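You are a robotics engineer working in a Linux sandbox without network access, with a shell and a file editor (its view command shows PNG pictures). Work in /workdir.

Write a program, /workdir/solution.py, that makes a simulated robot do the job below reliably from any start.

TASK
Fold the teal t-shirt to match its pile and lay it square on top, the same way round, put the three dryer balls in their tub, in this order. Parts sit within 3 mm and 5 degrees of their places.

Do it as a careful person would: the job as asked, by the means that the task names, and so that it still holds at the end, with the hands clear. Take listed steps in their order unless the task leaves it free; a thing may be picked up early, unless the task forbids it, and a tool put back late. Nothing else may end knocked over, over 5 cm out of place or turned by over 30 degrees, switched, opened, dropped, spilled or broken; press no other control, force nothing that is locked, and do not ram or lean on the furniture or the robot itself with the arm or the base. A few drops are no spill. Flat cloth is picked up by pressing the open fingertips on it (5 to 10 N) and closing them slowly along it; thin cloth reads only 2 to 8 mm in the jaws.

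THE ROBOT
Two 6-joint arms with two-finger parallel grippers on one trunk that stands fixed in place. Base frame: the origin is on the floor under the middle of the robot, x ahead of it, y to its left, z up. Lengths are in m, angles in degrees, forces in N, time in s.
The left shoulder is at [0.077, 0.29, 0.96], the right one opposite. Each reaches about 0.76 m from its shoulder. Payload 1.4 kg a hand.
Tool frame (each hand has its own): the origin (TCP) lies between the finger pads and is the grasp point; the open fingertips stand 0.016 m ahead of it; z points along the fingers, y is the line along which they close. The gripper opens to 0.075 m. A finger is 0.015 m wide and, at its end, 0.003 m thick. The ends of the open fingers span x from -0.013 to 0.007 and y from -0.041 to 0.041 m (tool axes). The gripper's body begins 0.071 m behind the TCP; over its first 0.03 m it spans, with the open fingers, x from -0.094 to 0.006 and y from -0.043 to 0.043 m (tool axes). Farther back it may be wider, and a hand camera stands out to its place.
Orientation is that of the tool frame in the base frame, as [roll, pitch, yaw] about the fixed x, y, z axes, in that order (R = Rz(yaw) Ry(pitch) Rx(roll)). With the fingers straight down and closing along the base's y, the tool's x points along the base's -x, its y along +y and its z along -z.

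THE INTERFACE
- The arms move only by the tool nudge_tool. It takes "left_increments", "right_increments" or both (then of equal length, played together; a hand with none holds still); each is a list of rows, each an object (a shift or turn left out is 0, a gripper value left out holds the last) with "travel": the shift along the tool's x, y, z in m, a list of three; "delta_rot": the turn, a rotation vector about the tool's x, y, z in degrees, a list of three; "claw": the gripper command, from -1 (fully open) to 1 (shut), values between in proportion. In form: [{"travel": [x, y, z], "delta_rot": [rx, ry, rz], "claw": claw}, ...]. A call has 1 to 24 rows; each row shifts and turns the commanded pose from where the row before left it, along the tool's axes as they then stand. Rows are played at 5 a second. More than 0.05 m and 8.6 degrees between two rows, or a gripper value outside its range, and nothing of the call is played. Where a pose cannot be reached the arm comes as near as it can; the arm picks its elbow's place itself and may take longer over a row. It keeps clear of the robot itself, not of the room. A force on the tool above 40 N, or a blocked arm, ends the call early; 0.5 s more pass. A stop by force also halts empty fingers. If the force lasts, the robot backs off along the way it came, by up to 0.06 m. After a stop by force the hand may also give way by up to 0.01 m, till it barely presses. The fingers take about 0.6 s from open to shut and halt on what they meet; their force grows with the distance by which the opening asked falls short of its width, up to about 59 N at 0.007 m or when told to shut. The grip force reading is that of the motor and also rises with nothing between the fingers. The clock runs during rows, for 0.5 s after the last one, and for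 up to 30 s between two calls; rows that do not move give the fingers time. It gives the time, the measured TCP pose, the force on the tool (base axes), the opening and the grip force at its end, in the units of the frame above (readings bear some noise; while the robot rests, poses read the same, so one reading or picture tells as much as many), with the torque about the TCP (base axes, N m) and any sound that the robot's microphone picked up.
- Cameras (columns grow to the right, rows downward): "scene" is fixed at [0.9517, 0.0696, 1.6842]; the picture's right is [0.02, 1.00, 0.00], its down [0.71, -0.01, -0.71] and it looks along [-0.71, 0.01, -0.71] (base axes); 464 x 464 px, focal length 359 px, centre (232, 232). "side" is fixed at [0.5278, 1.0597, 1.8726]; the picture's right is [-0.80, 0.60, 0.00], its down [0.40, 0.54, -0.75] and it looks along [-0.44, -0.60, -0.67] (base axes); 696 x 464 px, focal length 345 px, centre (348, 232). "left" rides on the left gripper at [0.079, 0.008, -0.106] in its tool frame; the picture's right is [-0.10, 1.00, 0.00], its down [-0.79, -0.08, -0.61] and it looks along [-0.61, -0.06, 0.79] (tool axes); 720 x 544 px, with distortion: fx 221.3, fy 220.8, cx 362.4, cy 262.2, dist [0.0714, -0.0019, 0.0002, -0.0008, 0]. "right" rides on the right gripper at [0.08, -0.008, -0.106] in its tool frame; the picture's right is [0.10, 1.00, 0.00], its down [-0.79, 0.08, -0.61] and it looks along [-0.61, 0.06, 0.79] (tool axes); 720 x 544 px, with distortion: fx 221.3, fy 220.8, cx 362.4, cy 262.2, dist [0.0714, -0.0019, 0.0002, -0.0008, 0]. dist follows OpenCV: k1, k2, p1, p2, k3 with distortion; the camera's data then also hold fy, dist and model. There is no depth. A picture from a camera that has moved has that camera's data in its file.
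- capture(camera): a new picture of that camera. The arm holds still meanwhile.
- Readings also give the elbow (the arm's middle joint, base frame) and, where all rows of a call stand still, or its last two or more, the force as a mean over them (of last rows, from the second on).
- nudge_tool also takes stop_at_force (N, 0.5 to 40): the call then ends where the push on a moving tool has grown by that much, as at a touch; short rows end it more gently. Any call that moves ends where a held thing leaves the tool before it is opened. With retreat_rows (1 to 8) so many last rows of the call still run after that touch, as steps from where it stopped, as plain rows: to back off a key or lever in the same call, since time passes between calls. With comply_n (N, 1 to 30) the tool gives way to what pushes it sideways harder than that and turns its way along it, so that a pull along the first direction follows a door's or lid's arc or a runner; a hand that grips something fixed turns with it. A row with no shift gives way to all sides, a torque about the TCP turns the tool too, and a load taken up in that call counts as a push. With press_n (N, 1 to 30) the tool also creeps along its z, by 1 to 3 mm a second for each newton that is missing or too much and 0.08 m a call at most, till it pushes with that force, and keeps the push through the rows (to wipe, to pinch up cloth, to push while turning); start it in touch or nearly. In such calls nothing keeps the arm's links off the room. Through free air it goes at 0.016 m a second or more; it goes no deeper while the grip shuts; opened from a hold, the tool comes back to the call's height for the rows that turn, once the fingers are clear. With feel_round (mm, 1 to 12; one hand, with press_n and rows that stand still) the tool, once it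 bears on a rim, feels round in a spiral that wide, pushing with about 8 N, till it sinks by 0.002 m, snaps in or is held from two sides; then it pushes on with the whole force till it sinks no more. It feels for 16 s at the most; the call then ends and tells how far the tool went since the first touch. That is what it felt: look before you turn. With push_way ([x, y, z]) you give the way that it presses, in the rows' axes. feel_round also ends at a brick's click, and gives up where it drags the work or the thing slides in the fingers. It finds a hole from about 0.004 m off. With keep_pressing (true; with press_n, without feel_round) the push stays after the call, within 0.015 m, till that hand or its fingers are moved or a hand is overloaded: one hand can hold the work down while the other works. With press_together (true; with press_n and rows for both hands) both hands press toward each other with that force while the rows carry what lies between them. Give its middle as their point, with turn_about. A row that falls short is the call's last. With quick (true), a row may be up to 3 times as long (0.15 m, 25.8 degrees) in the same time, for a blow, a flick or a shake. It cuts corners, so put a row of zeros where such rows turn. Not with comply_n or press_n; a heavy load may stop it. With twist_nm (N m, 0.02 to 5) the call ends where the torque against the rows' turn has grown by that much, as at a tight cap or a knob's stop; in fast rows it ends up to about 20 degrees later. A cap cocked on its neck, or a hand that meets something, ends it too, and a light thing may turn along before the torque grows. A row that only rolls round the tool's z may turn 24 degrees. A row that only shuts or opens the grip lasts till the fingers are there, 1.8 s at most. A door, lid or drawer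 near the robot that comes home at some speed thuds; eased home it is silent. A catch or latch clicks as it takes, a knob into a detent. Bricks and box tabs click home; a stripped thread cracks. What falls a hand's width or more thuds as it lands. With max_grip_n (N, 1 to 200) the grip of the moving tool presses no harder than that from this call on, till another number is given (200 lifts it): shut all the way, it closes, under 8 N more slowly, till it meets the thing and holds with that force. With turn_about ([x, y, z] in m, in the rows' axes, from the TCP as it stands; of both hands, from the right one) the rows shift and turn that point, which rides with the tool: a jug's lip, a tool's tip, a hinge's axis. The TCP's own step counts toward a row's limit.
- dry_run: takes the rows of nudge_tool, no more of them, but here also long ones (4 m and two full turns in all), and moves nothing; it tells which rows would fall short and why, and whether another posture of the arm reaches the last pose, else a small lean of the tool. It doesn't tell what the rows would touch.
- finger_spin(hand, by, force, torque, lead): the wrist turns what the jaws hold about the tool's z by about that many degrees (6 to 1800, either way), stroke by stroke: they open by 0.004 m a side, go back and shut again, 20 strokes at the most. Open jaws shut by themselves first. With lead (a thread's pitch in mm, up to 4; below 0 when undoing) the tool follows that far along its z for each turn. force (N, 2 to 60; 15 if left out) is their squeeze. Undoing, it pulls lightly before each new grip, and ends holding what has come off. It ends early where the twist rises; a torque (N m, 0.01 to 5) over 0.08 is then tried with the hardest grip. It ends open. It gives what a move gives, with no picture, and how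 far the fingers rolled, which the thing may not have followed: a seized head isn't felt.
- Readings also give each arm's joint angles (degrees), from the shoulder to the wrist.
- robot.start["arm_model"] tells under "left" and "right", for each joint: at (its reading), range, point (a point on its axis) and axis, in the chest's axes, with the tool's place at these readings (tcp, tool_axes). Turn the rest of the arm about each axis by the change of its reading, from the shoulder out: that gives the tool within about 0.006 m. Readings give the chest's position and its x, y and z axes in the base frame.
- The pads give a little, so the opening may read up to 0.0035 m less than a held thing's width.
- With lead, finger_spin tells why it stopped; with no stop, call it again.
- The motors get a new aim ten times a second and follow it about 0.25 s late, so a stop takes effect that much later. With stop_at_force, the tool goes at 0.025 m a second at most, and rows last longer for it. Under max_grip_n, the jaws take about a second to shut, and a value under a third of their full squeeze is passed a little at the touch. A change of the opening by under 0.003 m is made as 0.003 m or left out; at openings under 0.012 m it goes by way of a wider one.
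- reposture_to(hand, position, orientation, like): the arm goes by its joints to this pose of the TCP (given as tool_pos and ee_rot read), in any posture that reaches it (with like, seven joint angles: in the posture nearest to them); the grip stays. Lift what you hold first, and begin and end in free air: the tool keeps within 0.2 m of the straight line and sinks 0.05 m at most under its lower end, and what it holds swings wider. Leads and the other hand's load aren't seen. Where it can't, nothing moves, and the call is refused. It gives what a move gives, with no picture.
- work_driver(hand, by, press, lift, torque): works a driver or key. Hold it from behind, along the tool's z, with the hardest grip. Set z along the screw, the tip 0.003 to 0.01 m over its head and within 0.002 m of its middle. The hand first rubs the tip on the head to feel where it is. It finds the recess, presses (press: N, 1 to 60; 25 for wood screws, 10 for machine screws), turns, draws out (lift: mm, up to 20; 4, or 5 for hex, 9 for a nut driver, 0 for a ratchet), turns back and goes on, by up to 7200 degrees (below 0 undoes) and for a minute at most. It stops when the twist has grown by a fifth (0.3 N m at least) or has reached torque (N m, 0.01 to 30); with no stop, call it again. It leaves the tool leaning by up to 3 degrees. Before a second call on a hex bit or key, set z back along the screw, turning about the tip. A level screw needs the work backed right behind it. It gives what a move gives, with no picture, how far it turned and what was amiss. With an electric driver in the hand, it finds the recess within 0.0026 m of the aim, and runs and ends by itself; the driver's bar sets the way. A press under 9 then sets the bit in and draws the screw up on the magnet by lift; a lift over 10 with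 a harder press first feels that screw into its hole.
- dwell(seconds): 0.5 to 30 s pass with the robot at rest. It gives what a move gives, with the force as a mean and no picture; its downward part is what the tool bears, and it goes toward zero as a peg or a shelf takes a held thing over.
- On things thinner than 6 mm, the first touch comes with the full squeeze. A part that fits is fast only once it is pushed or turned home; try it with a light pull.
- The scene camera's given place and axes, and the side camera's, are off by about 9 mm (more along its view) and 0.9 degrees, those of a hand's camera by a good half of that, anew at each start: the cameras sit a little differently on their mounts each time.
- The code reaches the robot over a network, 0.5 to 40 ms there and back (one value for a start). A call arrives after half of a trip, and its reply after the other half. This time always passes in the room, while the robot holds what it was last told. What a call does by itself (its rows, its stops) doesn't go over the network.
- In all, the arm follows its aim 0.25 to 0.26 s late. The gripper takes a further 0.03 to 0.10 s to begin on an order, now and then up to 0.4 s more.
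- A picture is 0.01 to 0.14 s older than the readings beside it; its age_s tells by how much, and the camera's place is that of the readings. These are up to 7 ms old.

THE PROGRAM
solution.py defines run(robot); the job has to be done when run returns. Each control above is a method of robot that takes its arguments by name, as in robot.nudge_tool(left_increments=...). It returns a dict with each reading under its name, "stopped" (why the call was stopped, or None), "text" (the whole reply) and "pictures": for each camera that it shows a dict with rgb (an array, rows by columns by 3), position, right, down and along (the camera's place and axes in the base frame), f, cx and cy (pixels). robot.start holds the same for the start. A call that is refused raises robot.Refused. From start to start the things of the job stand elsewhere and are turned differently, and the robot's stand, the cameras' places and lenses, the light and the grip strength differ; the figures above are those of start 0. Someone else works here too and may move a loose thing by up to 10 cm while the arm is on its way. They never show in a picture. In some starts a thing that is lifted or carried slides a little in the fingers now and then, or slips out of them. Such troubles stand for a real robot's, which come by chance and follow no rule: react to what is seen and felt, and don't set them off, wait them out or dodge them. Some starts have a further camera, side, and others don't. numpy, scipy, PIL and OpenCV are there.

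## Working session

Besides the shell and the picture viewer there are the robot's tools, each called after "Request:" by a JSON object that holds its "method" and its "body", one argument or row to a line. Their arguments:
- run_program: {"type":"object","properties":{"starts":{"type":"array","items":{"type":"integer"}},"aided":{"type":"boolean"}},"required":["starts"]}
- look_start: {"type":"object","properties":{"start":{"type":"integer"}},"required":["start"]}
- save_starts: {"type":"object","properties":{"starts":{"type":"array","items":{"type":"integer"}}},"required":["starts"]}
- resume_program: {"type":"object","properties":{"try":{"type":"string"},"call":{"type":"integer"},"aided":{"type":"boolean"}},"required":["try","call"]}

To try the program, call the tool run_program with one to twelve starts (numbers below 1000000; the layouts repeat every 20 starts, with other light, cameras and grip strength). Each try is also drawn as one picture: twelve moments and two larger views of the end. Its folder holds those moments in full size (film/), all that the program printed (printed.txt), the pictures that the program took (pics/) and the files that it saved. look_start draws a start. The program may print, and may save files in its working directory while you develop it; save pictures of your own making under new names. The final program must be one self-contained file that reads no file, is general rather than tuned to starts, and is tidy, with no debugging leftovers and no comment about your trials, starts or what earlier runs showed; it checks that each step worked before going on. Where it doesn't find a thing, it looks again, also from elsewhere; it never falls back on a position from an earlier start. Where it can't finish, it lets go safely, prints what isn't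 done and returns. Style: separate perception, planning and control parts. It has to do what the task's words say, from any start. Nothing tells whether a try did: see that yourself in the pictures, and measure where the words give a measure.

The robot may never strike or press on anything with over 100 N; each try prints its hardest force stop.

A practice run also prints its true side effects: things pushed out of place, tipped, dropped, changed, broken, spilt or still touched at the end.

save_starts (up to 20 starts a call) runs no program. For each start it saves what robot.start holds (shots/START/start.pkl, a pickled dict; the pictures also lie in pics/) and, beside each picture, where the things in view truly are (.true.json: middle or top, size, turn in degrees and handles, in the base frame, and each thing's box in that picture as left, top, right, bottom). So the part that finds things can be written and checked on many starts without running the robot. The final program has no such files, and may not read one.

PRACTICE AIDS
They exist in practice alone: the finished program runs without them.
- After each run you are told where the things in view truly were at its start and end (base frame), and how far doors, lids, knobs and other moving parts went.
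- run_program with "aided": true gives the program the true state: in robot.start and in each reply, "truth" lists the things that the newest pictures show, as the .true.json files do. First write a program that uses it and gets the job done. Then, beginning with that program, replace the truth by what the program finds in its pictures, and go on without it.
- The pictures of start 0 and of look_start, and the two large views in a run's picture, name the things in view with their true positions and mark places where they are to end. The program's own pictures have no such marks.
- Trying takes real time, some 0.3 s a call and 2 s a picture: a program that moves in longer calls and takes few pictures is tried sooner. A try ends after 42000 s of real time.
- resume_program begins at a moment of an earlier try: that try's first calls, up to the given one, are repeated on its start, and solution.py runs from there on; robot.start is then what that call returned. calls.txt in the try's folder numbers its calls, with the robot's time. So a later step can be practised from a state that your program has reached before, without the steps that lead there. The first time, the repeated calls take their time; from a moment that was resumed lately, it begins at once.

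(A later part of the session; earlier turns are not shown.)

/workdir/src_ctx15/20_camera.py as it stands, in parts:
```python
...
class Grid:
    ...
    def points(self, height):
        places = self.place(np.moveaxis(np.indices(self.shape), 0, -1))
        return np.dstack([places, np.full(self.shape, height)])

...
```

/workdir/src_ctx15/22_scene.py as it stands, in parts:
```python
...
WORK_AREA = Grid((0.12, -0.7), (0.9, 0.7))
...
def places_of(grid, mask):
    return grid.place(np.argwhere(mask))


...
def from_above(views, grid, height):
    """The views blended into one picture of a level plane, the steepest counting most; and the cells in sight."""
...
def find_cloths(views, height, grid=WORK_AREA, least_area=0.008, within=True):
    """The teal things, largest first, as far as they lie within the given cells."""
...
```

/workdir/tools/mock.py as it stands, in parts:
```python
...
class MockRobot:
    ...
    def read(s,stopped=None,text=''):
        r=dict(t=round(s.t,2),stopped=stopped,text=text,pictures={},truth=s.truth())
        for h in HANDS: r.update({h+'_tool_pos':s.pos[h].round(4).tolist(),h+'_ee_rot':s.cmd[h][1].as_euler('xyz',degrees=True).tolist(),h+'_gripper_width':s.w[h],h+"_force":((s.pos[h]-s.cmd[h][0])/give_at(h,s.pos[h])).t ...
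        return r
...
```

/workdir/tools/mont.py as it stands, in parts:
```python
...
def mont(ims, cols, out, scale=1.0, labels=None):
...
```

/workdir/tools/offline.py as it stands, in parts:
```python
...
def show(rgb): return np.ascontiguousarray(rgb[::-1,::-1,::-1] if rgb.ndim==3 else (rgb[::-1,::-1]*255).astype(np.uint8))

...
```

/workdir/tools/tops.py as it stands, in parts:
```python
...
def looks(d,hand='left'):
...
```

```bash
cd /workdir; python tools/tops.py view/a.png 6 0.8 spread_out,measure runs/023_start125 runs/023_start132 2>&1 | tail -3; cat src/24_shirt.py; grep -n "printed\|shows_print" src/*.py
```

```text
# ======================================================================================
# Perception: how the shirt lies
# ======================================================================================

# Half of a t-shirt's pattern: across from its middle line, and up from its hem.
HEM, ARMPIT, CUFF, SLEEVE_TIP = (0.178, 0.0), (0.171, 0.28), (0.211, 0.27), (0.266, 0.355)
SHOULDER_SEAM, NECK, NAPE = (0.149, 0.427), (0.06, 0.475), (0.02, 0.465)
PRINT = (0.0, 0.26)  # the middle of the picture on its front
HALF_PATTERN = np.array([HEM, ARMPIT, CUFF, SLEEVE_TIP, SHOULDER_SEAM, NECK, NAPE])
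PATTERN = np.vstack([HALF_PATTERN, HALF_PATTERN[::-1] * (-1, 1)])
HEM_CORNERS = [np.array(HEM) * (side, 1) for side in (-1, 1)]
PILE_BULGE = 0.008  # of the pile's sides beyond the rectangle of its top
PATTERN_GRID = Grid((-0.4, -0.15), (0.4, 0.6), 0.003)


def signed_depth(grid, mask):
    """How far inside the mask each cell is; below 0 outside."""
    return (ndimage.distance_transform_edt(mask) - ndimage.distance_transform_edt(~mask)) * grid.step


PATTERN_DEPTH = signed_depth(PATTERN_GRID, PATTERN_GRID.paint(PATTERN))


def pattern_depth(points):
    return PATTERN_GRID.value(PATTERN_DEPTH, points)


def shoulder_line(across):
    """The point of the pattern's upper outline that lies this far from its middle line."""
    corners = np.array([NAPE, NECK, SHOULDER_SEAM, SLEEVE_TIP])
    return np.array([across, np.interp(abs(across), *corners.T)])


@dataclass
class Lay:
    """How the shirt was put down: midway between the hands, how far apart they were, and where it trails from them."""
    middle: np.ndarray
    span: float
    trail: np.ndarray
    held: float = None  # how far above the hem the hands are thought to have held it, if both held it at one height

    @property
    def axes(self):
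        return np.column_stack([left_of(self.trail), self.trail])


@dataclass
class Spread:
    """The pattern laid over the cloth. If doubled, what was beyond the line between the hands has flopped over it."""
    lay: Lay
    origin: np.ndarray
    heading: float
    shrink: float
    doubled: bool
    overlap: float = 0.0
    doubt: float = 0.0  # what speaks against it, apart from the outline

    @property
    def axes(self):
        return np.column_stack([way_of(self.heading), left_of(way_of(self.heading))])

    def place(self, points):
        local = (np.asarray(points) - self.origin) @ self.axes
        local[..., 1] = (np.abs(local[..., 1]) if self.doubled else local[..., 1]) * self.shrink
        return self.lay.middle + local @ self.lay.axes.T

    def depth(self, local):
        """How far inside the laid pattern places are that are given in the axes of the lay."""
        ahead = pattern_depth(self.origin + local / (1, self.shrink) @ self.axes.T)
        if not self.doubled:
            return ahead
        behind = pattern_depth(self.origin + local / (1, -self.shrink) @ self.axes.T)
        return np.minimum(np.maximum(ahead, behind), local[..., 1] + 0.008)

    def way_at(self, point, way=(0.0, 1.0)):
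        """Where a way on the pattern points on the table, at this point of the pattern."""
        return unit(self.place(point) - self.place(point - 0.01 * np.array(way)))

    def outline(self):
        """The rectangle of the body, its length pointing from the hem to the collar, if it lies in one layer."""
        hem, neck = self.place((0.0, 0.0)), self.place((0.0, NECK[1]))
        return Box((hem + neck) / 2, unit(neck - hem), distance(hem, neck), 2 * HEM[0], 0.0)

    def clearance(self, point):
        """How far a point of the pattern lies clear of the other layer. At the fold the two count as one."""
        local = (np.asarray(point) - self.origin) @ self.axes
        held = distance(np.abs(local), (self.lay.span / 2, 0)) < 0.05
        if not self.doubled or held or abs(local[1]) < 0.03:
            return np.inf
        return -pattern_depth(self.origin + self.axes @ (local * (1, -1)))

    def lies_open(self):
        """Whether the body lies in one layer, along the way that the robot faces."""
        hem = self.place(HEM_CORNERS[0]) - self.place(HEM_CORNERS[1])
        return (self.overlap > 0.78 and self.outline().length > 0.25
                and np.linalg.norm(hem) > 1.8 * HEM[0] and abs(unit(hem)[1]) > 0.92)


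def spread_guesses(lay):
    """The ways in which the pattern can be held by two points near its outline that are as far apart as the hands."""
    rim = Cloth(PATTERN_GRID, PATTERN_DEPTH > 0.018).rim[::4]
    for first in rim:
        apart = np.linalg.norm(rim - first, axis=1) - min(lay.span, 0.5)
        for second in rim[(apart > -0.025) & (apart < 0.04) & (rim[:, 0] + first[0] >= -0.01)]:
            for doubled in (True, False):
                yield Spread(lay, (first + second) / 2, heading_of(second - first), 0.95, doubled)


def find_spread(cloth, lay, guesses=None):
    """The way of laying the pattern over the cloth that best fits its outline, its print and the way it was held."""
    printed = places_of(cloth.grid, cloth.printed).mean(0) if cloth.shows_print else None

    def rate(spread, local, covered):
        inside = np.clip(0.5 + spread.depth(local) / 0.015, 0, 1)
        weights = np.where(np.abs(local[:, 0]) > lay.span / 2 + 0.04, 0.5, 1.0)
        spread.overlap = (weights @ (inside * covered)) / (weights @ (inside + covered - inside * covered))
        spread.doubt = 0.0 if lay.held is None else 0.04 * (abs(spread.origin[1] - lay.held) > 0.15)
        if printed is not None:
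            spread.doubt += np.clip(distance(spread.place(PRINT), printed) - 0.04, 0, 0.08)
        return spread

    def probes(step):
        local = Grid((-0.36, -0.14), (0.36, 0.52), step).points(0)[..., :2].reshape(-1, 2)
        places = lay.middle + local @ lay.axes.T
        seen = cloth.grid.value(cloth.seen, places)
        return local[seen], cloth.grid.value(cloth.mask, places[seen]).astype(float)

    def misfit(spread):
        return spread.doubt - spread.overlap

    coarse, fine = probes(0.02), probes(0.008)
    ranked, results = sorted((rate(guess, *coarse) for guess in guesses or spread_guesses(lay)), key=misfit), []
    for best in [guess for guess in ranked if guess.doubled][:7] + [guess for guess in ranked if not guess.doubled][:4]:
        rate(best, *fine)
        for size in (2, 2, 1, 1, 1, 0.5, 0.5):
            for step in np.vstack([np.eye(4), -np.eye(4)]) * size * (0.005, 0.005, 1.5, 0.015):
                trial = Spread(lay, best.origin + step[:2], best.heading + step[2],
                               float(np.clip(best.shrink + step[3], 0.85, 1.02)), best.doubled)
                best = min(best, rate(trial, *fine), key=misfit)
        results.append(best)
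    return min(results, key=misfit)


def find_flat(cloth):
    """The pattern laid over a shirt that lies in one layer, its collar toward the robot."""
    lay = Lay(cloth.places.mean(0) - (0.24, 0), 0.64, np.array([1.0, 0.0]))
    return find_spread(cloth, lay, [Spread(lay, np.array([0.0, up]), heading, 1.0, False)
                                    for up in np.arange(0.42, 0.52, 0.02) for heading in range(165, 196, 5)])


def find_body(cloth, spread):
    """The rectangle that the body would fill if it lay in one layer, its length pointing to the collar."""
    body = Box(spread.place((0.0, NECK[1])), spread.way_at(np.array([0.0, NECK[1]])), NECK[1], 2 * HEM[0], 0.0)
    along, across = body.local(cloth.places).T
    return replace(body, middle=body.place(np.quantile(along[np.abs(across) < 0.09], 0.998) + 0.002 - body.length / 2, 0))


def length_of(cloth, box):
    """How long the cloth is along the middle of a rectangle."""
    along, across = box.local(cloth.places).T
    return float(np.ptp(np.quantile(along[np.abs(across) < 0.075], [0.004, 0.996])))


def find_strip(cloth, body):
    """The rectangle of a shirt whose sides are folded in, its axis running from the hem to the collar."""
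    places = cloth.places
    along = body.local(places)[:, 0]
    low, high = np.quantile(along, [0.003, 0.997])
    way = unit(places[along > high - 0.15].mean(0) - places[along < low + 0.15].mean(0))
    strip = box_along(places, way, cloth.height)
    low, high = np.quantile(strip.local(places)[:, 0], [0.003, 0.997])
    return replace(strip, middle=strip.place((low + high) / 2, 0), length=high - low + 0.004)


def side_edge(cloth, body, side, low, high):
    """How far the points of the shirt's outline lie from the middle line, on one side and between two heights above the hem."""
    rim = cloth.rim
    rim = rim[cloth.grid.value(cloth.seen, rim + 0.008 * side * left_of(body.way))]
    along, across = body.local(rim).T
    up = along + body.length / 2
    return side * across[(up > low) & (up < high) & (side * across > 0.05)]


def shoulder_edge(cloth, body, side):
    """How far from the middle line the shirt ends beside the shoulder; None if that is not in sight."""
    edge = side_edge(cloth, body, side, 0.32, 0.42)
    return float(np.median(edge)) if len(edge) > 15 else None


def hem_edge(cloth, body, side):
    """How far from the middle line the shirt ends beside its hem."""
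    low = body.length - length_of(cloth, body)
    return float(np.quantile(np.r_[side_edge(cloth, body, side, low + 0.015, low + 0.08), 0.05], 0.7))


def flank_edge(cloth, body, side):
    """How far from the middle line the widest part of the shirt's lower half ends."""
    return float(np.quantile(np.r_[side_edge(cloth, body, side, 0.0, 0.2), 0.05], 0.85))


def overhangs(stack, pile):
    """How far the outline of a stack stands out beyond the pile's edges: near and right, then far and left."""
    local = pile.local(stack.rim)
    return np.array([-local.min(0), local.max(0)]) - np.array([pile.length, pile.width]) / 2 - PILE_BULGE


def find_side(cloth, place, inward, outward):
    """How far along outward the cloth's side lies from a place at its end, close by the corner; None if not in sight."""
    rim = cloth.rim
    rim = rim[cloth.grid.value(cloth.seen, rim + 0.008 * outward)] - place
    side = rim[(np.abs(rim @ inward - 0.03) < 0.012) & (np.abs(rim @ outward) < 0.055)] @ outward
    return float(np.median(side)) if len(side) > 5 else None


def find_shift(before, after, cells, reach, known=0.0):
    """How far the cloth in these cells seems shifted between two sightings beyond what is known, and the share that still differs."""
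    cells = cells & after.seen
    if cells.sum() < 400:
        return np.zeros(2), 0.0
    stride = 1 + cells.sum() // 1500
    places, covered = places_of(after.grid, cells)[::stride] - known, after.mask[cells][::stride]
    shifts = Grid((-reach, -reach), (reach, reach)).points(0)[..., :2].reshape(-1, 2)
    misfits = np.array([(before.grid.value(before.mask, places - shift) != covered).mean() for shift in shifts])
    best = (misfits + 0.025 * (shifts ** 2).sum(1) / reach ** 2).argmin()
    return shifts[best], float(misfits[best])


def find_drift(before, after):
    """How far the shirt as a whole has shifted between two sightings, judged by the outline that is left unchanged."""
    band = morph(after.grid, after.mask, cv2.MORPH_GRADIENT, 0.008)
    return find_shift(before, after, band, 0.11)


def find_fold(before, close, body, side):
    """The shoulder_edge in a close sighting, taken relative to the parts of the outline that are as they were before."""
    along, across = np.moveaxis(body.local(close.grid.points(0)), -1, 0)
    unchanged = morph(close.grid, close.mask, cv2.MORPH_GRADIENT, 0.012) & (along > 0) & (side * across < 0.08)
    shift = find_shift(before, close, unchanged, 0.03)[0]
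    return shoulder_edge(close, replace(body, middle=body.middle + shift), side)
src/22_scene.py:55:    printed: np.ndarray = None
src/22_scene.py:73:    def shows_print(self):
src/22_scene.py:74:        return self.printed.sum() * self.grid.step ** 2 > 0.0012
src/22_scene.py:171:    printed = np.zeros(grid.shape, bool)
src/22_scene.py:175:            printed |= patch
src/22_scene.py:176:    joined = dyed | morph(grid, dyed | printed, cv2.MORPH_CLOSE, 0.006) & morph(grid, printed, cv2.MORPH_DILATE, 0.008)
src/22_scene.py:177:    return [Cloth(grid, ndimage.binary_fill_holes(part), printed & part, seen, height)
src/22_scene.py:182:    """The top of the pile, its length pointing from the printed fold to the collar; None if it is not in sight."""
src/22_scene.py:184:        if cloth.shows_print:
src/22_scene.py:185:            box = box_around(cloth.places, cloth.places.mean(0) - places_of(cloth.grid, cloth.printed).mean(0), height)
src/24_shirt.py:113:    printed = places_of(cloth.grid, cloth.printed).mean(0) if cloth.shows_print else None
src/24_shirt.py:120:        if printed is not None:
src/24_shirt.py:121:            spread.doubt += np.clip(distance(spread.place(PRINT), printed) - 0.04, 0, 0.08)
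src/32_plans.py:126:    return 1 if cloth.shows_print else -1
src/60_job.py:116:        if flat.overlap < LEAST_FLAT or cloth.shows_print:
src/60_job.py:248:        if not (cloth.shows_print and self.is_neat(cloth, packet, pile.length)):
```

View /workdir/view/a.png

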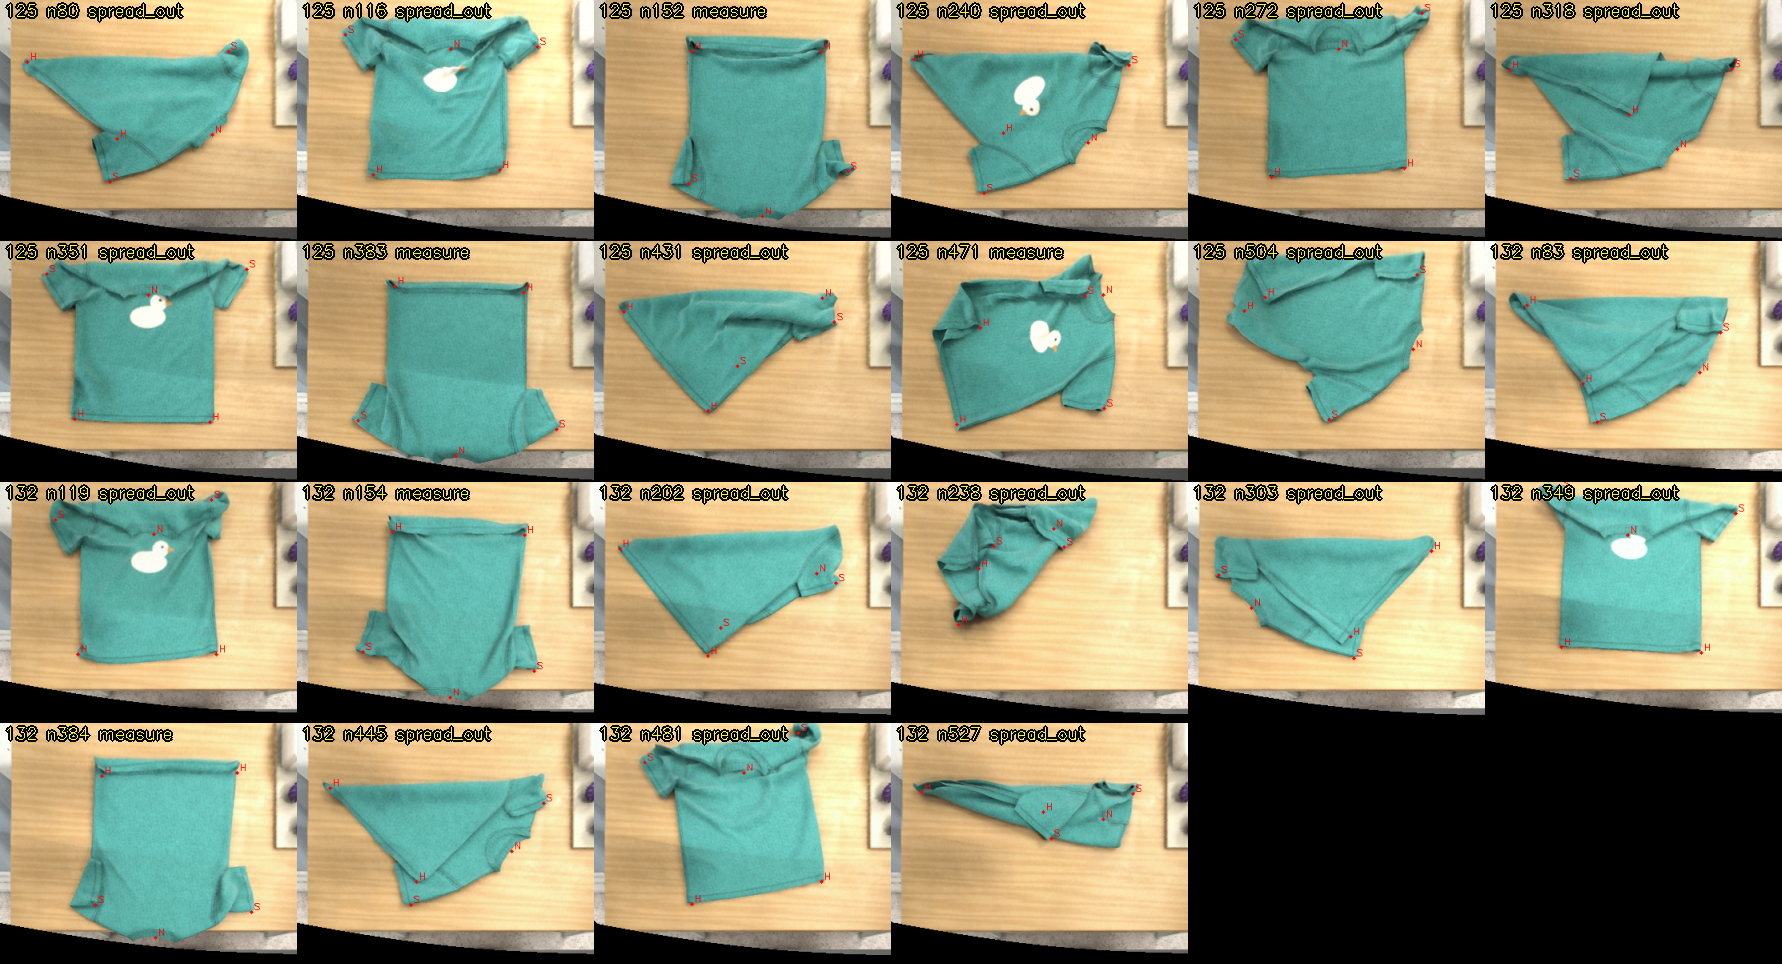

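```bash
cd /workdir; cat src/22_scene.py; cat tools/offline.py
```

```text
# ======================================================================================
# Perception: the table and the things on it
# ======================================================================================

WORK_AREA = Grid((0.12, -0.7), (0.9, 0.7))
BALL_RADIUS = 0.0245
BALL_HEIGHT, RIM_HEIGHT = 0.033, 0.049  # of the balls' middles and of the tub's rim, over the table


@dataclass
class Box:
    """A level rectangle: its middle, the way of its length, length, width and height above the floor."""
    middle: np.ndarray
    way: np.ndarray
    length: float
    width: float
    height: float

    def place(self, along, across):
        return self.middle + along * self.way + across * left_of(self.way)

    def local(self, places):
        return (np.asarray(places)[..., :2] - self.middle) @ np.column_stack([self.way, left_of(self.way)])

    def corners(self, margin=0.0):
        return np.array([self.place(a * (self.length / 2 + margin), b * (self.width / 2 + margin))
                         for a, b in ((-1, -1), (-1, 1), (1, 1), (1, -1))])

    def outside(self, places):
        """How far outside the rectangle places are; below 0 inside."""
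        return (np.abs(self.local(places)) - (self.length / 2, self.width / 2)).max(-1)


@dataclass
class Table:
    """The top's height, its near and left edges, where its free part ends on the right, and the board that lies there."""
    height: float
    near: float
    left: float
    right: float
    board: np.ndarray

    def cells(self, grid):
        places = grid.points(0)
        return (places[..., 0] > self.near - 0.045) & (places[..., 1] < self.left + 0.004)


@dataclass
class Cloth:
    """A teal thing from above: the cells that it covers, those of its white print, the cells in sight, and its height."""
    grid: Grid
    mask: np.ndarray
    printed: np.ndarray = None
    seen: np.ndarray = None
    height: float = 0.0

    @property
    def places(self):
        return places_of(self.grid, self.mask)

    @property
    def area(self):
        return self.mask.sum() * self.grid.step ** 2

    @property
    def rim(self):
        contours = cv2.findContours(self.mask.astype(np.uint8), cv2.RETR_EXTERNAL, cv2.CHAIN_APPROX_NONE)[0]
        return self.grid.place(max(contours, key=len)[:, 0, ::-1])

    @property
    def shows_print(self):
        return self.printed.sum() * self.grid.step ** 2 > 0.0012

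    def match(self, box):
        """The share of their joint area that both the cloth and the rectangle cover."""
        shape = self.grid.paint(box.corners())
        return (self.mask & shape).sum() / (self.mask | shape).sum()


def blobs(grid, mask, least_area):
    """The connected parts of a mask, largest first."""
    _, labels, stats, _ = cv2.connectedComponentsWithStats(mask.astype(np.uint8))
    order = 1 + np.argsort(-stats[1:, cv2.CC_STAT_AREA])
    return [labels == index for index in order if stats[index, cv2.CC_STAT_AREA] * grid.step ** 2 > least_area]


def morph(grid, mask, operation, radius):
    return cv2.morphologyEx(mask.astype(np.uint8), operation, grid.disc(radius)) > 0


def places_of(grid, mask):
    return grid.place(np.argwhere(mask))


def hull_of(grid, mask):
    return grid.paint(cv2.convexHull(places_of(grid, mask).astype(np.float32))[:, 0])


def from_above(views, grid, height):
    """The views blended into one picture of a level plane, the steepest counting most; and the cells in sight."""
    points = grid.points(height)
    total, weights = np.zeros(points.shape), np.zeros(grid.shape)
    for view in views:
        rgb, shown = view.sample(points)
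        steepness = (view.position[2] - height) / np.linalg.norm(points - view.position, axis=-1)
        weight = steepness ** 12 * np.minimum(ndimage.distance_transform_edt(shown) * grid.step, 0.03)
        total += rgb * weight[..., None]
        weights += weight
    return (total / np.maximum(weights, 1e-30)[..., None]).astype(np.uint8), weights > 0


def find_height(views, grid, heights, test):
    """The height at which the views agree best about what passes a colour test."""
    def discord(height):
        samples = [view.sample(grid.points(height)) for view in views]
        shown = np.sum([shown for _, shown in samples], axis=0)
        passed = np.sum([test(rgb) & shown for rgb, shown in samples], axis=0)
        return (passed * (shown - passed)).sum() / max((passed * (shown - 1)).sum(), 1) if (passed > 1).any() else 1.0

    return float(min(heights, key=discord))


def box_along(places, way, height, trim=0.015):
    """The rectangle that places fill, its length along way; small bumps on its sides are left out."""
    axes = np.column_stack([way, left_of(way)])
    low, high = np.quantile(places @ axes, [trim, 1 - trim], axis=0)
    return Box(axes @ (low + high) / 2, np.asarray(way, float), *((high - low) / (1 - 2 * trim)), height)


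def box_around(places, toward, height):
    """The smallest such rectangle whose length lies about along toward."""
    boxes = [box_along(places[::3], way_of(heading_of(toward) + turn), height) for turn in np.arange(-45.0, 45.0)]
    return min(boxes, key=lambda box: box.length * box.width)


def find_table_height(views):
    coarse = Grid((0.15, -0.7), (0.9, 0.7), 0.006)
    height = find_height(views, coarse, np.arange(0.6, 0.9, 0.02), is_wood)
    return find_height(views, coarse, height + np.arange(-0.02, 0.021, 0.004), is_wood)


def find_table(views, height):
    """The table's free part, which ends on the right at the board with the balls; None if it is not in sight."""
    grid = WORK_AREA
    rgb, seen = from_above(views, grid, height)
    bare = seen & (is_wood(rgb) | is_teal(rgb))
    parts = blobs(grid, morph(grid, morph(grid, bare, cv2.MORPH_CLOSE, 0.004), cv2.MORPH_OPEN, 0.006), 0.2)
    if not parts:
        return None
    top = parts[0]
    near = grid.low[0] + grid.step * np.quantile(top.argmax(0)[top.any(0)], 0.2)
    rows = top[grid.cell([near + 0.1, 0])[0]:grid.cell([near + 0.5, 0])[0]]
    left = grid.low[1] + grid.step * np.median(rows.shape[1] - 1 - rows[:, ::-1].argmax(1))
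    things = blobs(grid, morph(grid, seen & ~top, cv2.MORPH_OPEN, 0.02), 0.01)
    boards = [thing for thing in things if (thing & is_purple(rgb)).sum() * grid.step ** 2 > BALL_RADIUS ** 2]
    if not boards:
        return None
    board = places_of(grid, boards[0])
    return Table(height, near, left, float(np.quantile(board[:, 1], 0.99)), board.mean(0))


def find_cloths(views, height, grid=WORK_AREA, least_area=0.008, within=True):
    """The teal things, largest first, as far as they lie within the given cells."""
    rgb, seen = from_above(views, grid, height)
    seen = seen & within
    dyed = morph(grid, morph(grid, is_teal(rgb) & seen, cv2.MORPH_CLOSE, 0.002), cv2.MORPH_OPEN, 0.002)
    white = morph(grid, is_white(rgb) & seen, cv2.MORPH_OPEN, 0.004)
    patches = blobs(grid, white, 0.00015)
    printed = np.zeros(grid.shape, bool)
    for patch in patches:
        rim = morph(grid, patch, cv2.MORPH_DILATE, 0.008) & ~morph(grid, patch, cv2.MORPH_DILATE, 0.004) & seen
        if rim.any() and dyed[rim].mean() > 0.4 and patch.sum() * grid.step ** 2 < 0.012:
            printed |= patch
    joined = dyed | morph(grid, dyed | printed, cv2.MORPH_CLOSE, 0.006) & morph(grid, printed, cv2.MORPH_DILATE, 0.008)
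    return [Cloth(grid, ndimage.binary_fill_holes(part), printed & part, seen, height)
            for part in blobs(grid, joined, least_area)]


def find_pile(views, height):
    """The top of the pile, its length pointing from the printed fold to the collar; None if it is not in sight."""
    for cloth in find_cloths(views, height):
        if cloth.shows_print:
            box = box_around(cloth.places, cloth.places.mean(0) - places_of(cloth.grid, cloth.printed).mean(0), height)
            if cloth.match(box) > 0.88 and box.middle[1] < 0:
                return box
    return None


def find_tub(views, table):
    """The rim of the square white tub; None if it is not in sight. Its near side blends with the wall below it."""
    grid, height = WORK_AREA, table.height + RIM_HEIGHT
    rgb, seen = from_above(views, grid, height)
    rgb = cv2.GaussianBlur(rgb, (0, 0), 1.5)
    wood = blobs(grid, morph(grid, is_wood(rgb) & seen, cv2.MORPH_OPEN, 0.006), 0.02)
    if not wood:
        return None
    red, blue = chroma(rgb)
    white = seen & hull_of(grid, np.any(wood, axis=0)) & (red > -0.12) & (red < 0.3) & (blue > -0.095) & (rgb[..., 1] > 30)
    solid = morph(grid, ndimage.binary_fill_holes(white), cv2.MORPH_OPEN, 0.036)
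    for part in blobs(grid, solid, 0.008):
        places = places_of(grid, morph(grid, part, cv2.MORPH_DILATE, 0.008) & white)
        rim = box_along(places[places[:, 0] > places[:, 0].max() - 0.09], np.array([1.0, 0.0]), height)
        if 0.11 < rim.width < 0.17 and distance(rim.middle, table.board) < 0.25:
            return Box(rim.place((rim.length - rim.width) / 2, 0), rim.way, rim.width, rim.width, height)
    return None


def find_balls(views, height, grid=WORK_AREA):
    """Middles of the purple balls, taken to lie at this height."""
    rgb, seen = from_above(views, grid, height)
    depth = ndimage.distance_transform_edt(morph(grid, is_purple(rgb) & seen, cv2.MORPH_CLOSE, 0.004)) * grid.step
    depth = cv2.GaussianBlur(depth, (0, 0), 0.003 / grid.step)
    balls = []
    while depth.max() > 0.4 * BALL_RADIUS and len(balls) < 6:
        peak = grid.place(np.unravel_index(depth.argmax(), depth.shape))
        apart = np.linalg.norm(grid.points(height)[..., :2] - peak, axis=-1)
        core = depth * (apart < 0.6 * BALL_RADIUS) > 0.7 * depth.max()
        balls.append(at(places_of(grid, core).mean(0), height))
        depth[apart < 1.5 * BALL_RADIUS] = 0
    return balls
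"offline access to logged runs, with the current src"
import sys,glob,pickle,os,time; sys.path.insert(0,'/workdir/tools')
exec(compile(''.join(open(f).read() for f in sorted(glob.glob('/workdir/src/*.py'))),'src','exec'))
from mont import mont
np.set_printoptions(precision=3,suppress=True,linewidth=200)
def load(d):
    L=[]; f=open(d+'/log.pkl','rb')
    while True:
        try: L.append(pickle.load(f))
        except Exception: return L
def raw_views(d,hand=None):
    out=[]; last=None; F=iter(sorted([f for f in glob.glob(d+'/pics/*.png') if '/000_' not in f],key=lambda f:int(os.path.basename(f).split('_')[0])))
    for e in load(d):
        if e['name']=='capture': f=next(F)
        if 'left_tool_pos' in e: last=e
        if e['name']=='capture' and e['args']['camera'] in HANDS and hand in(None,e['args']['camera']):
            h=e['args']['camera']; pic=dict(e['cam'],rgb=cv2.imread(f)[:,:,::-1])
            v=View(pic,np.array(last[h+'_tool_pos']),Rotation.from_euler('xyz',last[h+'_ee_rot'],degrees=True),last[h+'_gripper_width']); v.hand=h; v.n=e['n']; v.stack=e['stack']; v.truth=e.get('truth'); out.append(v)
    return out
def views(d,ncal=4):
    eyes=Eyes(None,None); V=raw_views(d)
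    for h in HANDS:
        W=[v for v in V if v.hand==h]; eyes.calibrate(h,W[:ncal])
        for v in W[ncal:]:
            v.correct(eyes.mount_error[h],find_tilt(v,Rotation.from_rotvec(eyes.arm_swing(h,v).apply(eyes.usual_tilt[h])),4.0))
    return V
def show(rgb): return np.ascontiguousarray(rgb[::-1,::-1,::-1] if rgb.ndim==3 else (rgb[::-1,::-1]*255).astype(np.uint8))

def views005(st):
    d=f'/workdir/runs/005_start{st}/'; eyes=Eyes(None,None); V=[]
    for e in pickle.load(open(d+'log.pkl','rb')):
        if e['name']=='capture' and e['args']['camera'] in HANDS:
            h=e['args']['camera']; r=e['read']; v=View(dict(e['cam'],rgb=cv2.imread(d+e['file'])[:,:,::-1]),np.array(r[h+'_tool_pos']),Rotation.from_euler('xyz',r[h+'_ee_rot'],degrees=True),r[h+'_gripper_width']); v.hand=h; v.note=e['note']; V.append(v)
    for h in HANDS:
        W=[v for v in V if v.hand==h]; eyes.calibrate(h,W[:5])
        for v in W[5:]: v.correct(eyes.mount_error[h],find_tilt(v,Rotation.from_rotvec(eyes.arm_swing(h,v).apply(eyes.usual_tilt[h])),4.0))
    return V
```

```bash
cd /workdir; cat src/20_camera.py
```

```text
# ======================================================================================
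# Perception: the hand cameras and the view from above
# ======================================================================================

WOOD_RED, WOOD_BLUE = 0.19, -0.33


class View:
    """A hand camera's picture, and the camera's pose."""

    def __init__(self, picture, tcp, turn, opening):
        self.rgb = balanced(np.asarray(picture["rgb"]))
        self.lens = np.array([[picture["f"], 0, picture["cx"]], [0, picture.get("fy", picture["f"]), picture["cy"]], [0, 0, 1]])
        self.dist = np.array(picture.get("dist", np.zeros(5)), float)
        self.axes = np.array([picture["right"], picture["down"], picture["along"]], float)
        self.position = np.array(picture["position"], float)
        self.tcp, self.turn, self.opening = tcp, turn, opening

    def pixels(self, points):
        local = (np.asarray(points, float) - self.position) @ self.axes.T
        flat = local[..., :2] / np.maximum(local[..., 2:], 1e-3)
        square = np.minimum((flat ** 2).sum(-1, keepdims=True), 9.0)
        return flat * (1 + self.dist[0] * square + self.dist[1] * square ** 2) * self.lens.diagonal()[:2] + self.lens[:2, 2]

    def rays(self, pixels):
        flat = cv2.undistortPointsIter(np.asarray(pixels, float).reshape(-1, 1, 2), self.lens, self.dist, None, None,
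                                       (cv2.TERM_CRITERIA_COUNT, 25, 0)).reshape(-1, 2)
        rays = np.column_stack([flat, np.ones(len(flat))]) @ self.axes
        return rays / np.linalg.norm(rays, axis=1, keepdims=True)

    def fingertips(self, shift=0.0):
        tips = np.array([[0.005, side * (self.opening / 2 + 0.0015), 0.014] for side in (-1, 1)])
        return self.pixels(self.tcp + self.turn.apply(tips - shift))

    def hand_mask(self):
        """The part of the picture that the camera's own hand covers."""
        mask = np.zeros(self.rgb.shape[:2], np.uint8)
        width = 80 + 1000 * self.opening
        for tip, side in zip(self.fingertips(), (-1, 1)):
            finger = np.array([(-7, -5), (7, -7), (width, 115), (width, 320), (-24, 320), (-22, 110)]) * (side, 1)
            cv2.fillPoly(mask, [np.round(tip + finger).astype(np.int32)], 1)
        mask[340:, 225:535] = 1
        return mask > 0

    def sample(self, points):
        """Colours at a grid of points, and which of them this view really shows."""
        pixels = (self.pixels(points) - 0.5).astype(np.float32)
        return (cv2.remap(self.rgb, pixels, None, cv2.INTER_LINEAR, borderMode=cv2.BORDER_REPLICATE),
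                cv2.remap((~self.hand_mask()).astype(np.uint8), pixels, None, cv2.INTER_NEAREST) > 0)

    def correct(self, mount_error, tilt):
        """Shift the camera on its mount, and turn the whole hand about its fingers."""
        self.position = self.tcp + tilt.apply(self.position + self.turn.apply(mount_error) - self.tcp)
        self.axes, self.turn = tilt.apply(self.axes), tilt * self.turn


def find_mount_error(views):
    """How far the camera sits off its given place on the hand, from where the open fingertips show."""
    view = views[0]
    brightest = np.max([v.rgb.max(-1) for v in views], axis=0).astype(float)
    found = []
    for column, row in view.fingertips().astype(int):
        window = brightest[row - 22:row + 23, column - 22:column + 23]
        finger = np.argwhere(window < (window.min() + np.median(window[:6])) / 2)
        top = finger[:, 0].min()
        found.append([column - 21.5 + finger[finger[:, 0] <= top + 1, 1].mean(), row - 22 + top])

    def misfit(shift):
        return np.r_[(view.fingertips(shift) - found).ravel(), shift / 0.004]

    shift = least_squares(misfit, np.zeros(3), x_scale=0.001).x
    return shift if np.linalg.norm(shift) < 0.016 else np.zeros(3)


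def find_tilt(view, guess, doubt):
    """The turn that makes the straight edges in the picture upright, or level and square to the robot."""
    segments = cv2.createLineSegmentDetector().detect(cv2.cvtColor(view.rgb, cv2.COLOR_RGB2GRAY))[0]
    if segments is None:
        return guess
    segments = segments.reshape(-1, 2, 2) + 0.5
    lengths = np.linalg.norm(segments[:, 0] - segments[:, 1], axis=1)
    columns, rows = np.clip(segments.mean(1), 0, np.array(view.rgb.shape[1::-1]) - 1).astype(int).T
    keep = (lengths > 14) & ~view.hand_mask()[rows, columns]
    if keep.sum() < 10:
        return guess
    segments, lengths = segments[keep], lengths[keep]
    normals = np.cross(view.rays(segments[:, 0]), view.rays(segments[:, 1]))
    normals /= np.linalg.norm(normals, axis=1, keepdims=True)
    offsets = np.stack(np.meshgrid(*[np.radians(np.linspace(-doubt, doubt, 13))] * 3), -1).reshape(-1, 3)
    trials = Rotation.from_rotvec(offsets) * guess
    misses = np.abs(trials.as_matrix() @ normals.T).min(1)
    tilt = trials[(np.exp(-0.5 * (misses / 0.02) ** 2) @ lengths).argmax()]
    noise = 0.004 + 0.18 / lengths
    stiffness = (3 / np.radians(doubt)) ** 2
    for width in (3, 2, 1.5, 1, 1, 1, 1):
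        turned = tilt.apply(normals)
        along = np.eye(3)[np.abs(turned).argmin(1)]
        miss, slope = (turned * along).sum(1), np.cross(turned, along)
        weighted = slope.T / noise ** 2 / (1 + (miss / (width * noise)) ** 2) ** 2
        pull = weighted @ miss + stiffness * (tilt * guess.inv()).as_rotvec()
        tilt = Rotation.from_rotvec(-np.linalg.solve(weighted @ slope + stiffness * np.eye(3), pull)) * tilt
    return tilt


def chroma(rgb):
    """How much redder, and how much bluer, than green each pixel is, as logarithms."""
    logs = np.log(rgb.astype(np.float32) + 8)
    return logs[..., 0] - logs[..., 1], logs[..., 2] - logs[..., 1]


def balanced(rgb):
    """The picture with its red and blue scaled so that the wooden top has the same tint under any colour cast."""
    few = rgb[::4, ::4]
    red, blue = chroma(few)
    wood = (red > 0) & (red < 0.4) & (blue < -0.18) & (blue > -0.6) & (few[..., 1] > 90) & (few[..., 0] < 248)
    if wood.mean() < 0.02:
        return np.ascontiguousarray(rgb)
    gains = np.exp([WOOD_RED - np.median(red[wood]), 0, WOOD_BLUE - np.median(blue[wood])])
    return np.clip(rgb * gains, 0, 255).astype(np.uint8)


def is_teal(rgb):
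    red, blue = chroma(rgb)
    return (red < -0.17) & (blue > -0.35) & (blue < 0.12) & (rgb[..., 1] > 30)


def is_wood(rgb):
    red, blue = chroma(rgb)
    return (red > -0.1) & (red < 0.4) & (blue < WOOD_BLUE + 0.1) & (blue > -0.6) & (rgb[..., 1] > 70)


def is_purple(rgb):
    red, blue = chroma(rgb)
    return (blue > 0.22) & (red > 0.05)


def is_white(rgb):
    red, blue = chroma(rgb)
    return (np.abs(red) < 0.17) & (np.abs(blue) < 0.16) & (rgb[..., 1] > 110)


class Grid:
    """Square cells over a level area; arrays on it have x along their rows' index and y along their columns'."""

    def __init__(self, low, high, step=0.002):
        self.low, self.step = np.array(low, float), step
        self.shape = tuple(np.round((np.array(high) - self.low) / step).astype(int) + 1)

    def points(self, height):
        places = self.place(np.moveaxis(np.indices(self.shape), 0, -1))
        return np.dstack([places, np.full(self.shape, height)])

    def place(self, cells):
        return self.low + np.asarray(cells) * self.step

    def cell(self, places):
        return np.round((np.asarray(places)[..., :2] - self.low) / self.step).astype(int)

    def value(self, array, places):
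        cells = np.clip(self.cell(places), 0, np.array(self.shape) - 1)
        return array[cells[..., 0], cells[..., 1]]

    def disc(self, radius):
        return cv2.getStructuringElement(cv2.MORPH_ELLIPSE, (2 * round(radius / self.step) + 1,) * 2)

    def paint(self, corners):
        mask = np.zeros(self.shape, np.uint8)
        cv2.fillPoly(mask, [np.round((np.asarray(corners) - self.low)[:, ::-1] / self.step * 8).astype(np.int32)], 1, shift=3)
        return mask > 0


class Eyes:
    """Takes pictures with the hand cameras and puts their poses right, since the wrists' readings are degrees off."""

    def __init__(self, robot, arms):
        self.robot, self.arms = robot, arms
        self.mount_error = {hand: np.zeros(3) for hand in HANDS}
        self.usual_tilt = {}

    def shoot(self, hand):
        self.arms.settle()
        picture = self.robot.capture(camera=hand)["pictures"][hand]
        return View(picture, self.arms.place(hand), self.arms.turn(hand), self.arms.opening(hand))

    def calibrate(self, hand, views):
        self.mount_error[hand] = find_mount_error(views)
        tilts = []
        for view in views:
            tilt = find_tilt(view, Rotation.identity(), 8.0)
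            tilts.append(self.arm_swing(hand, view).inv().apply(tilt.as_rotvec()))
            view.correct(self.mount_error[hand], tilt)
        self.usual_tilt[hand] = np.median(tilts, axis=0)

    def look(self, hand):
        view = self.shoot(hand)
        guess = Rotation.from_rotvec(self.arm_swing(hand, view).apply(self.usual_tilt[hand]))
        view.correct(self.mount_error[hand], find_tilt(view, guess, 4.0))
        return view

    @staticmethod
    def arm_swing(hand, view):
        return Rotation.from_euler("z", bearing(hand, view.tcp + view.turn.apply(WRIST_IN_TOOL)), degrees=True)
```

```bash
cd /workdir; cat > /tmp/pr.py <<'EOF'
import sys
sys.argv=['x']
src=open('/workdir/tools/tops.py').read().split("if __name__")[0]; exec(src)
ims=[];L=[]
for d in ['runs/023_start%d'%n for n in (125,132,128,126)]:
    for a,b,P in looks(d):
        if not any(s in b.stack for s in ('measure','spread_out')): continue
        pts=WORK_AREA.points(0); within=(pts[...,0]>0.22-0.045)&(pts[...,1]<0.6)&(pts[...,1]>-0.24)
        c=find_cloths([a,b],0.744,within=within)[0]
        if c.printed.any():
            pl=places_of(c.grid,c.printed); print(d,b.n,'area %.1f'%(c.printed.sum()*0.04),pl.min(0),pl.max(0))
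            if pl[:,0].min()<0.24:
                im=show(from_above([a,b],WORK_AREA,0.744)[0]); m=show(c.printed)>0; im2=im.copy(); im2[m]=(0,0,255)
                ims+= [im[200:,50:420],im2[200:,50:420]]; L+=[d[-3:]+' %d'%b.n]*2
mont(ims,4,'/workdir/view/a.png',1.2,L)
EOF
python /tmp/pr.py
```

```text
runs/023_start125 119 area 40.6 [0.512 0.218] [0.574 0.304]
runs/023_start125 155 area 23.5 [0.176 0.162] [0.21  0.326]
runs/023_start125 243 area 50.0 [0.452 0.238] [0.55  0.312]
runs/023_start125 354 area 50.1 [0.524 0.208] [0.606 0.294]
runs/023_start125 386 area 27.1 [0.176 0.166] [0.216 0.402]
runs/023_start125 474 area 41.1 [0.464 0.198] [0.542 0.272]
runs/023_start132 122 area 49.6 [0.514 0.202] [0.594 0.292]
runs/023_start132 157 area 21.0 [0.186 0.212] [0.218 0.334]
runs/023_start132 352 area 40.4 [0.55  0.218] [0.608 0.304]
runs/023_start132 387 area 22.3 [0.182 0.19 ] [0.21  0.336]
runs/023_start128 125 area 46.6 [0.518 0.204] [0.6   0.292]
runs/023_start126 123 area 49.1 [0.518 0.186] [0.594 0.276]
runs/023_start126 379 area 47.9 [0.452 0.22 ] [0.546 0.3  ]
```

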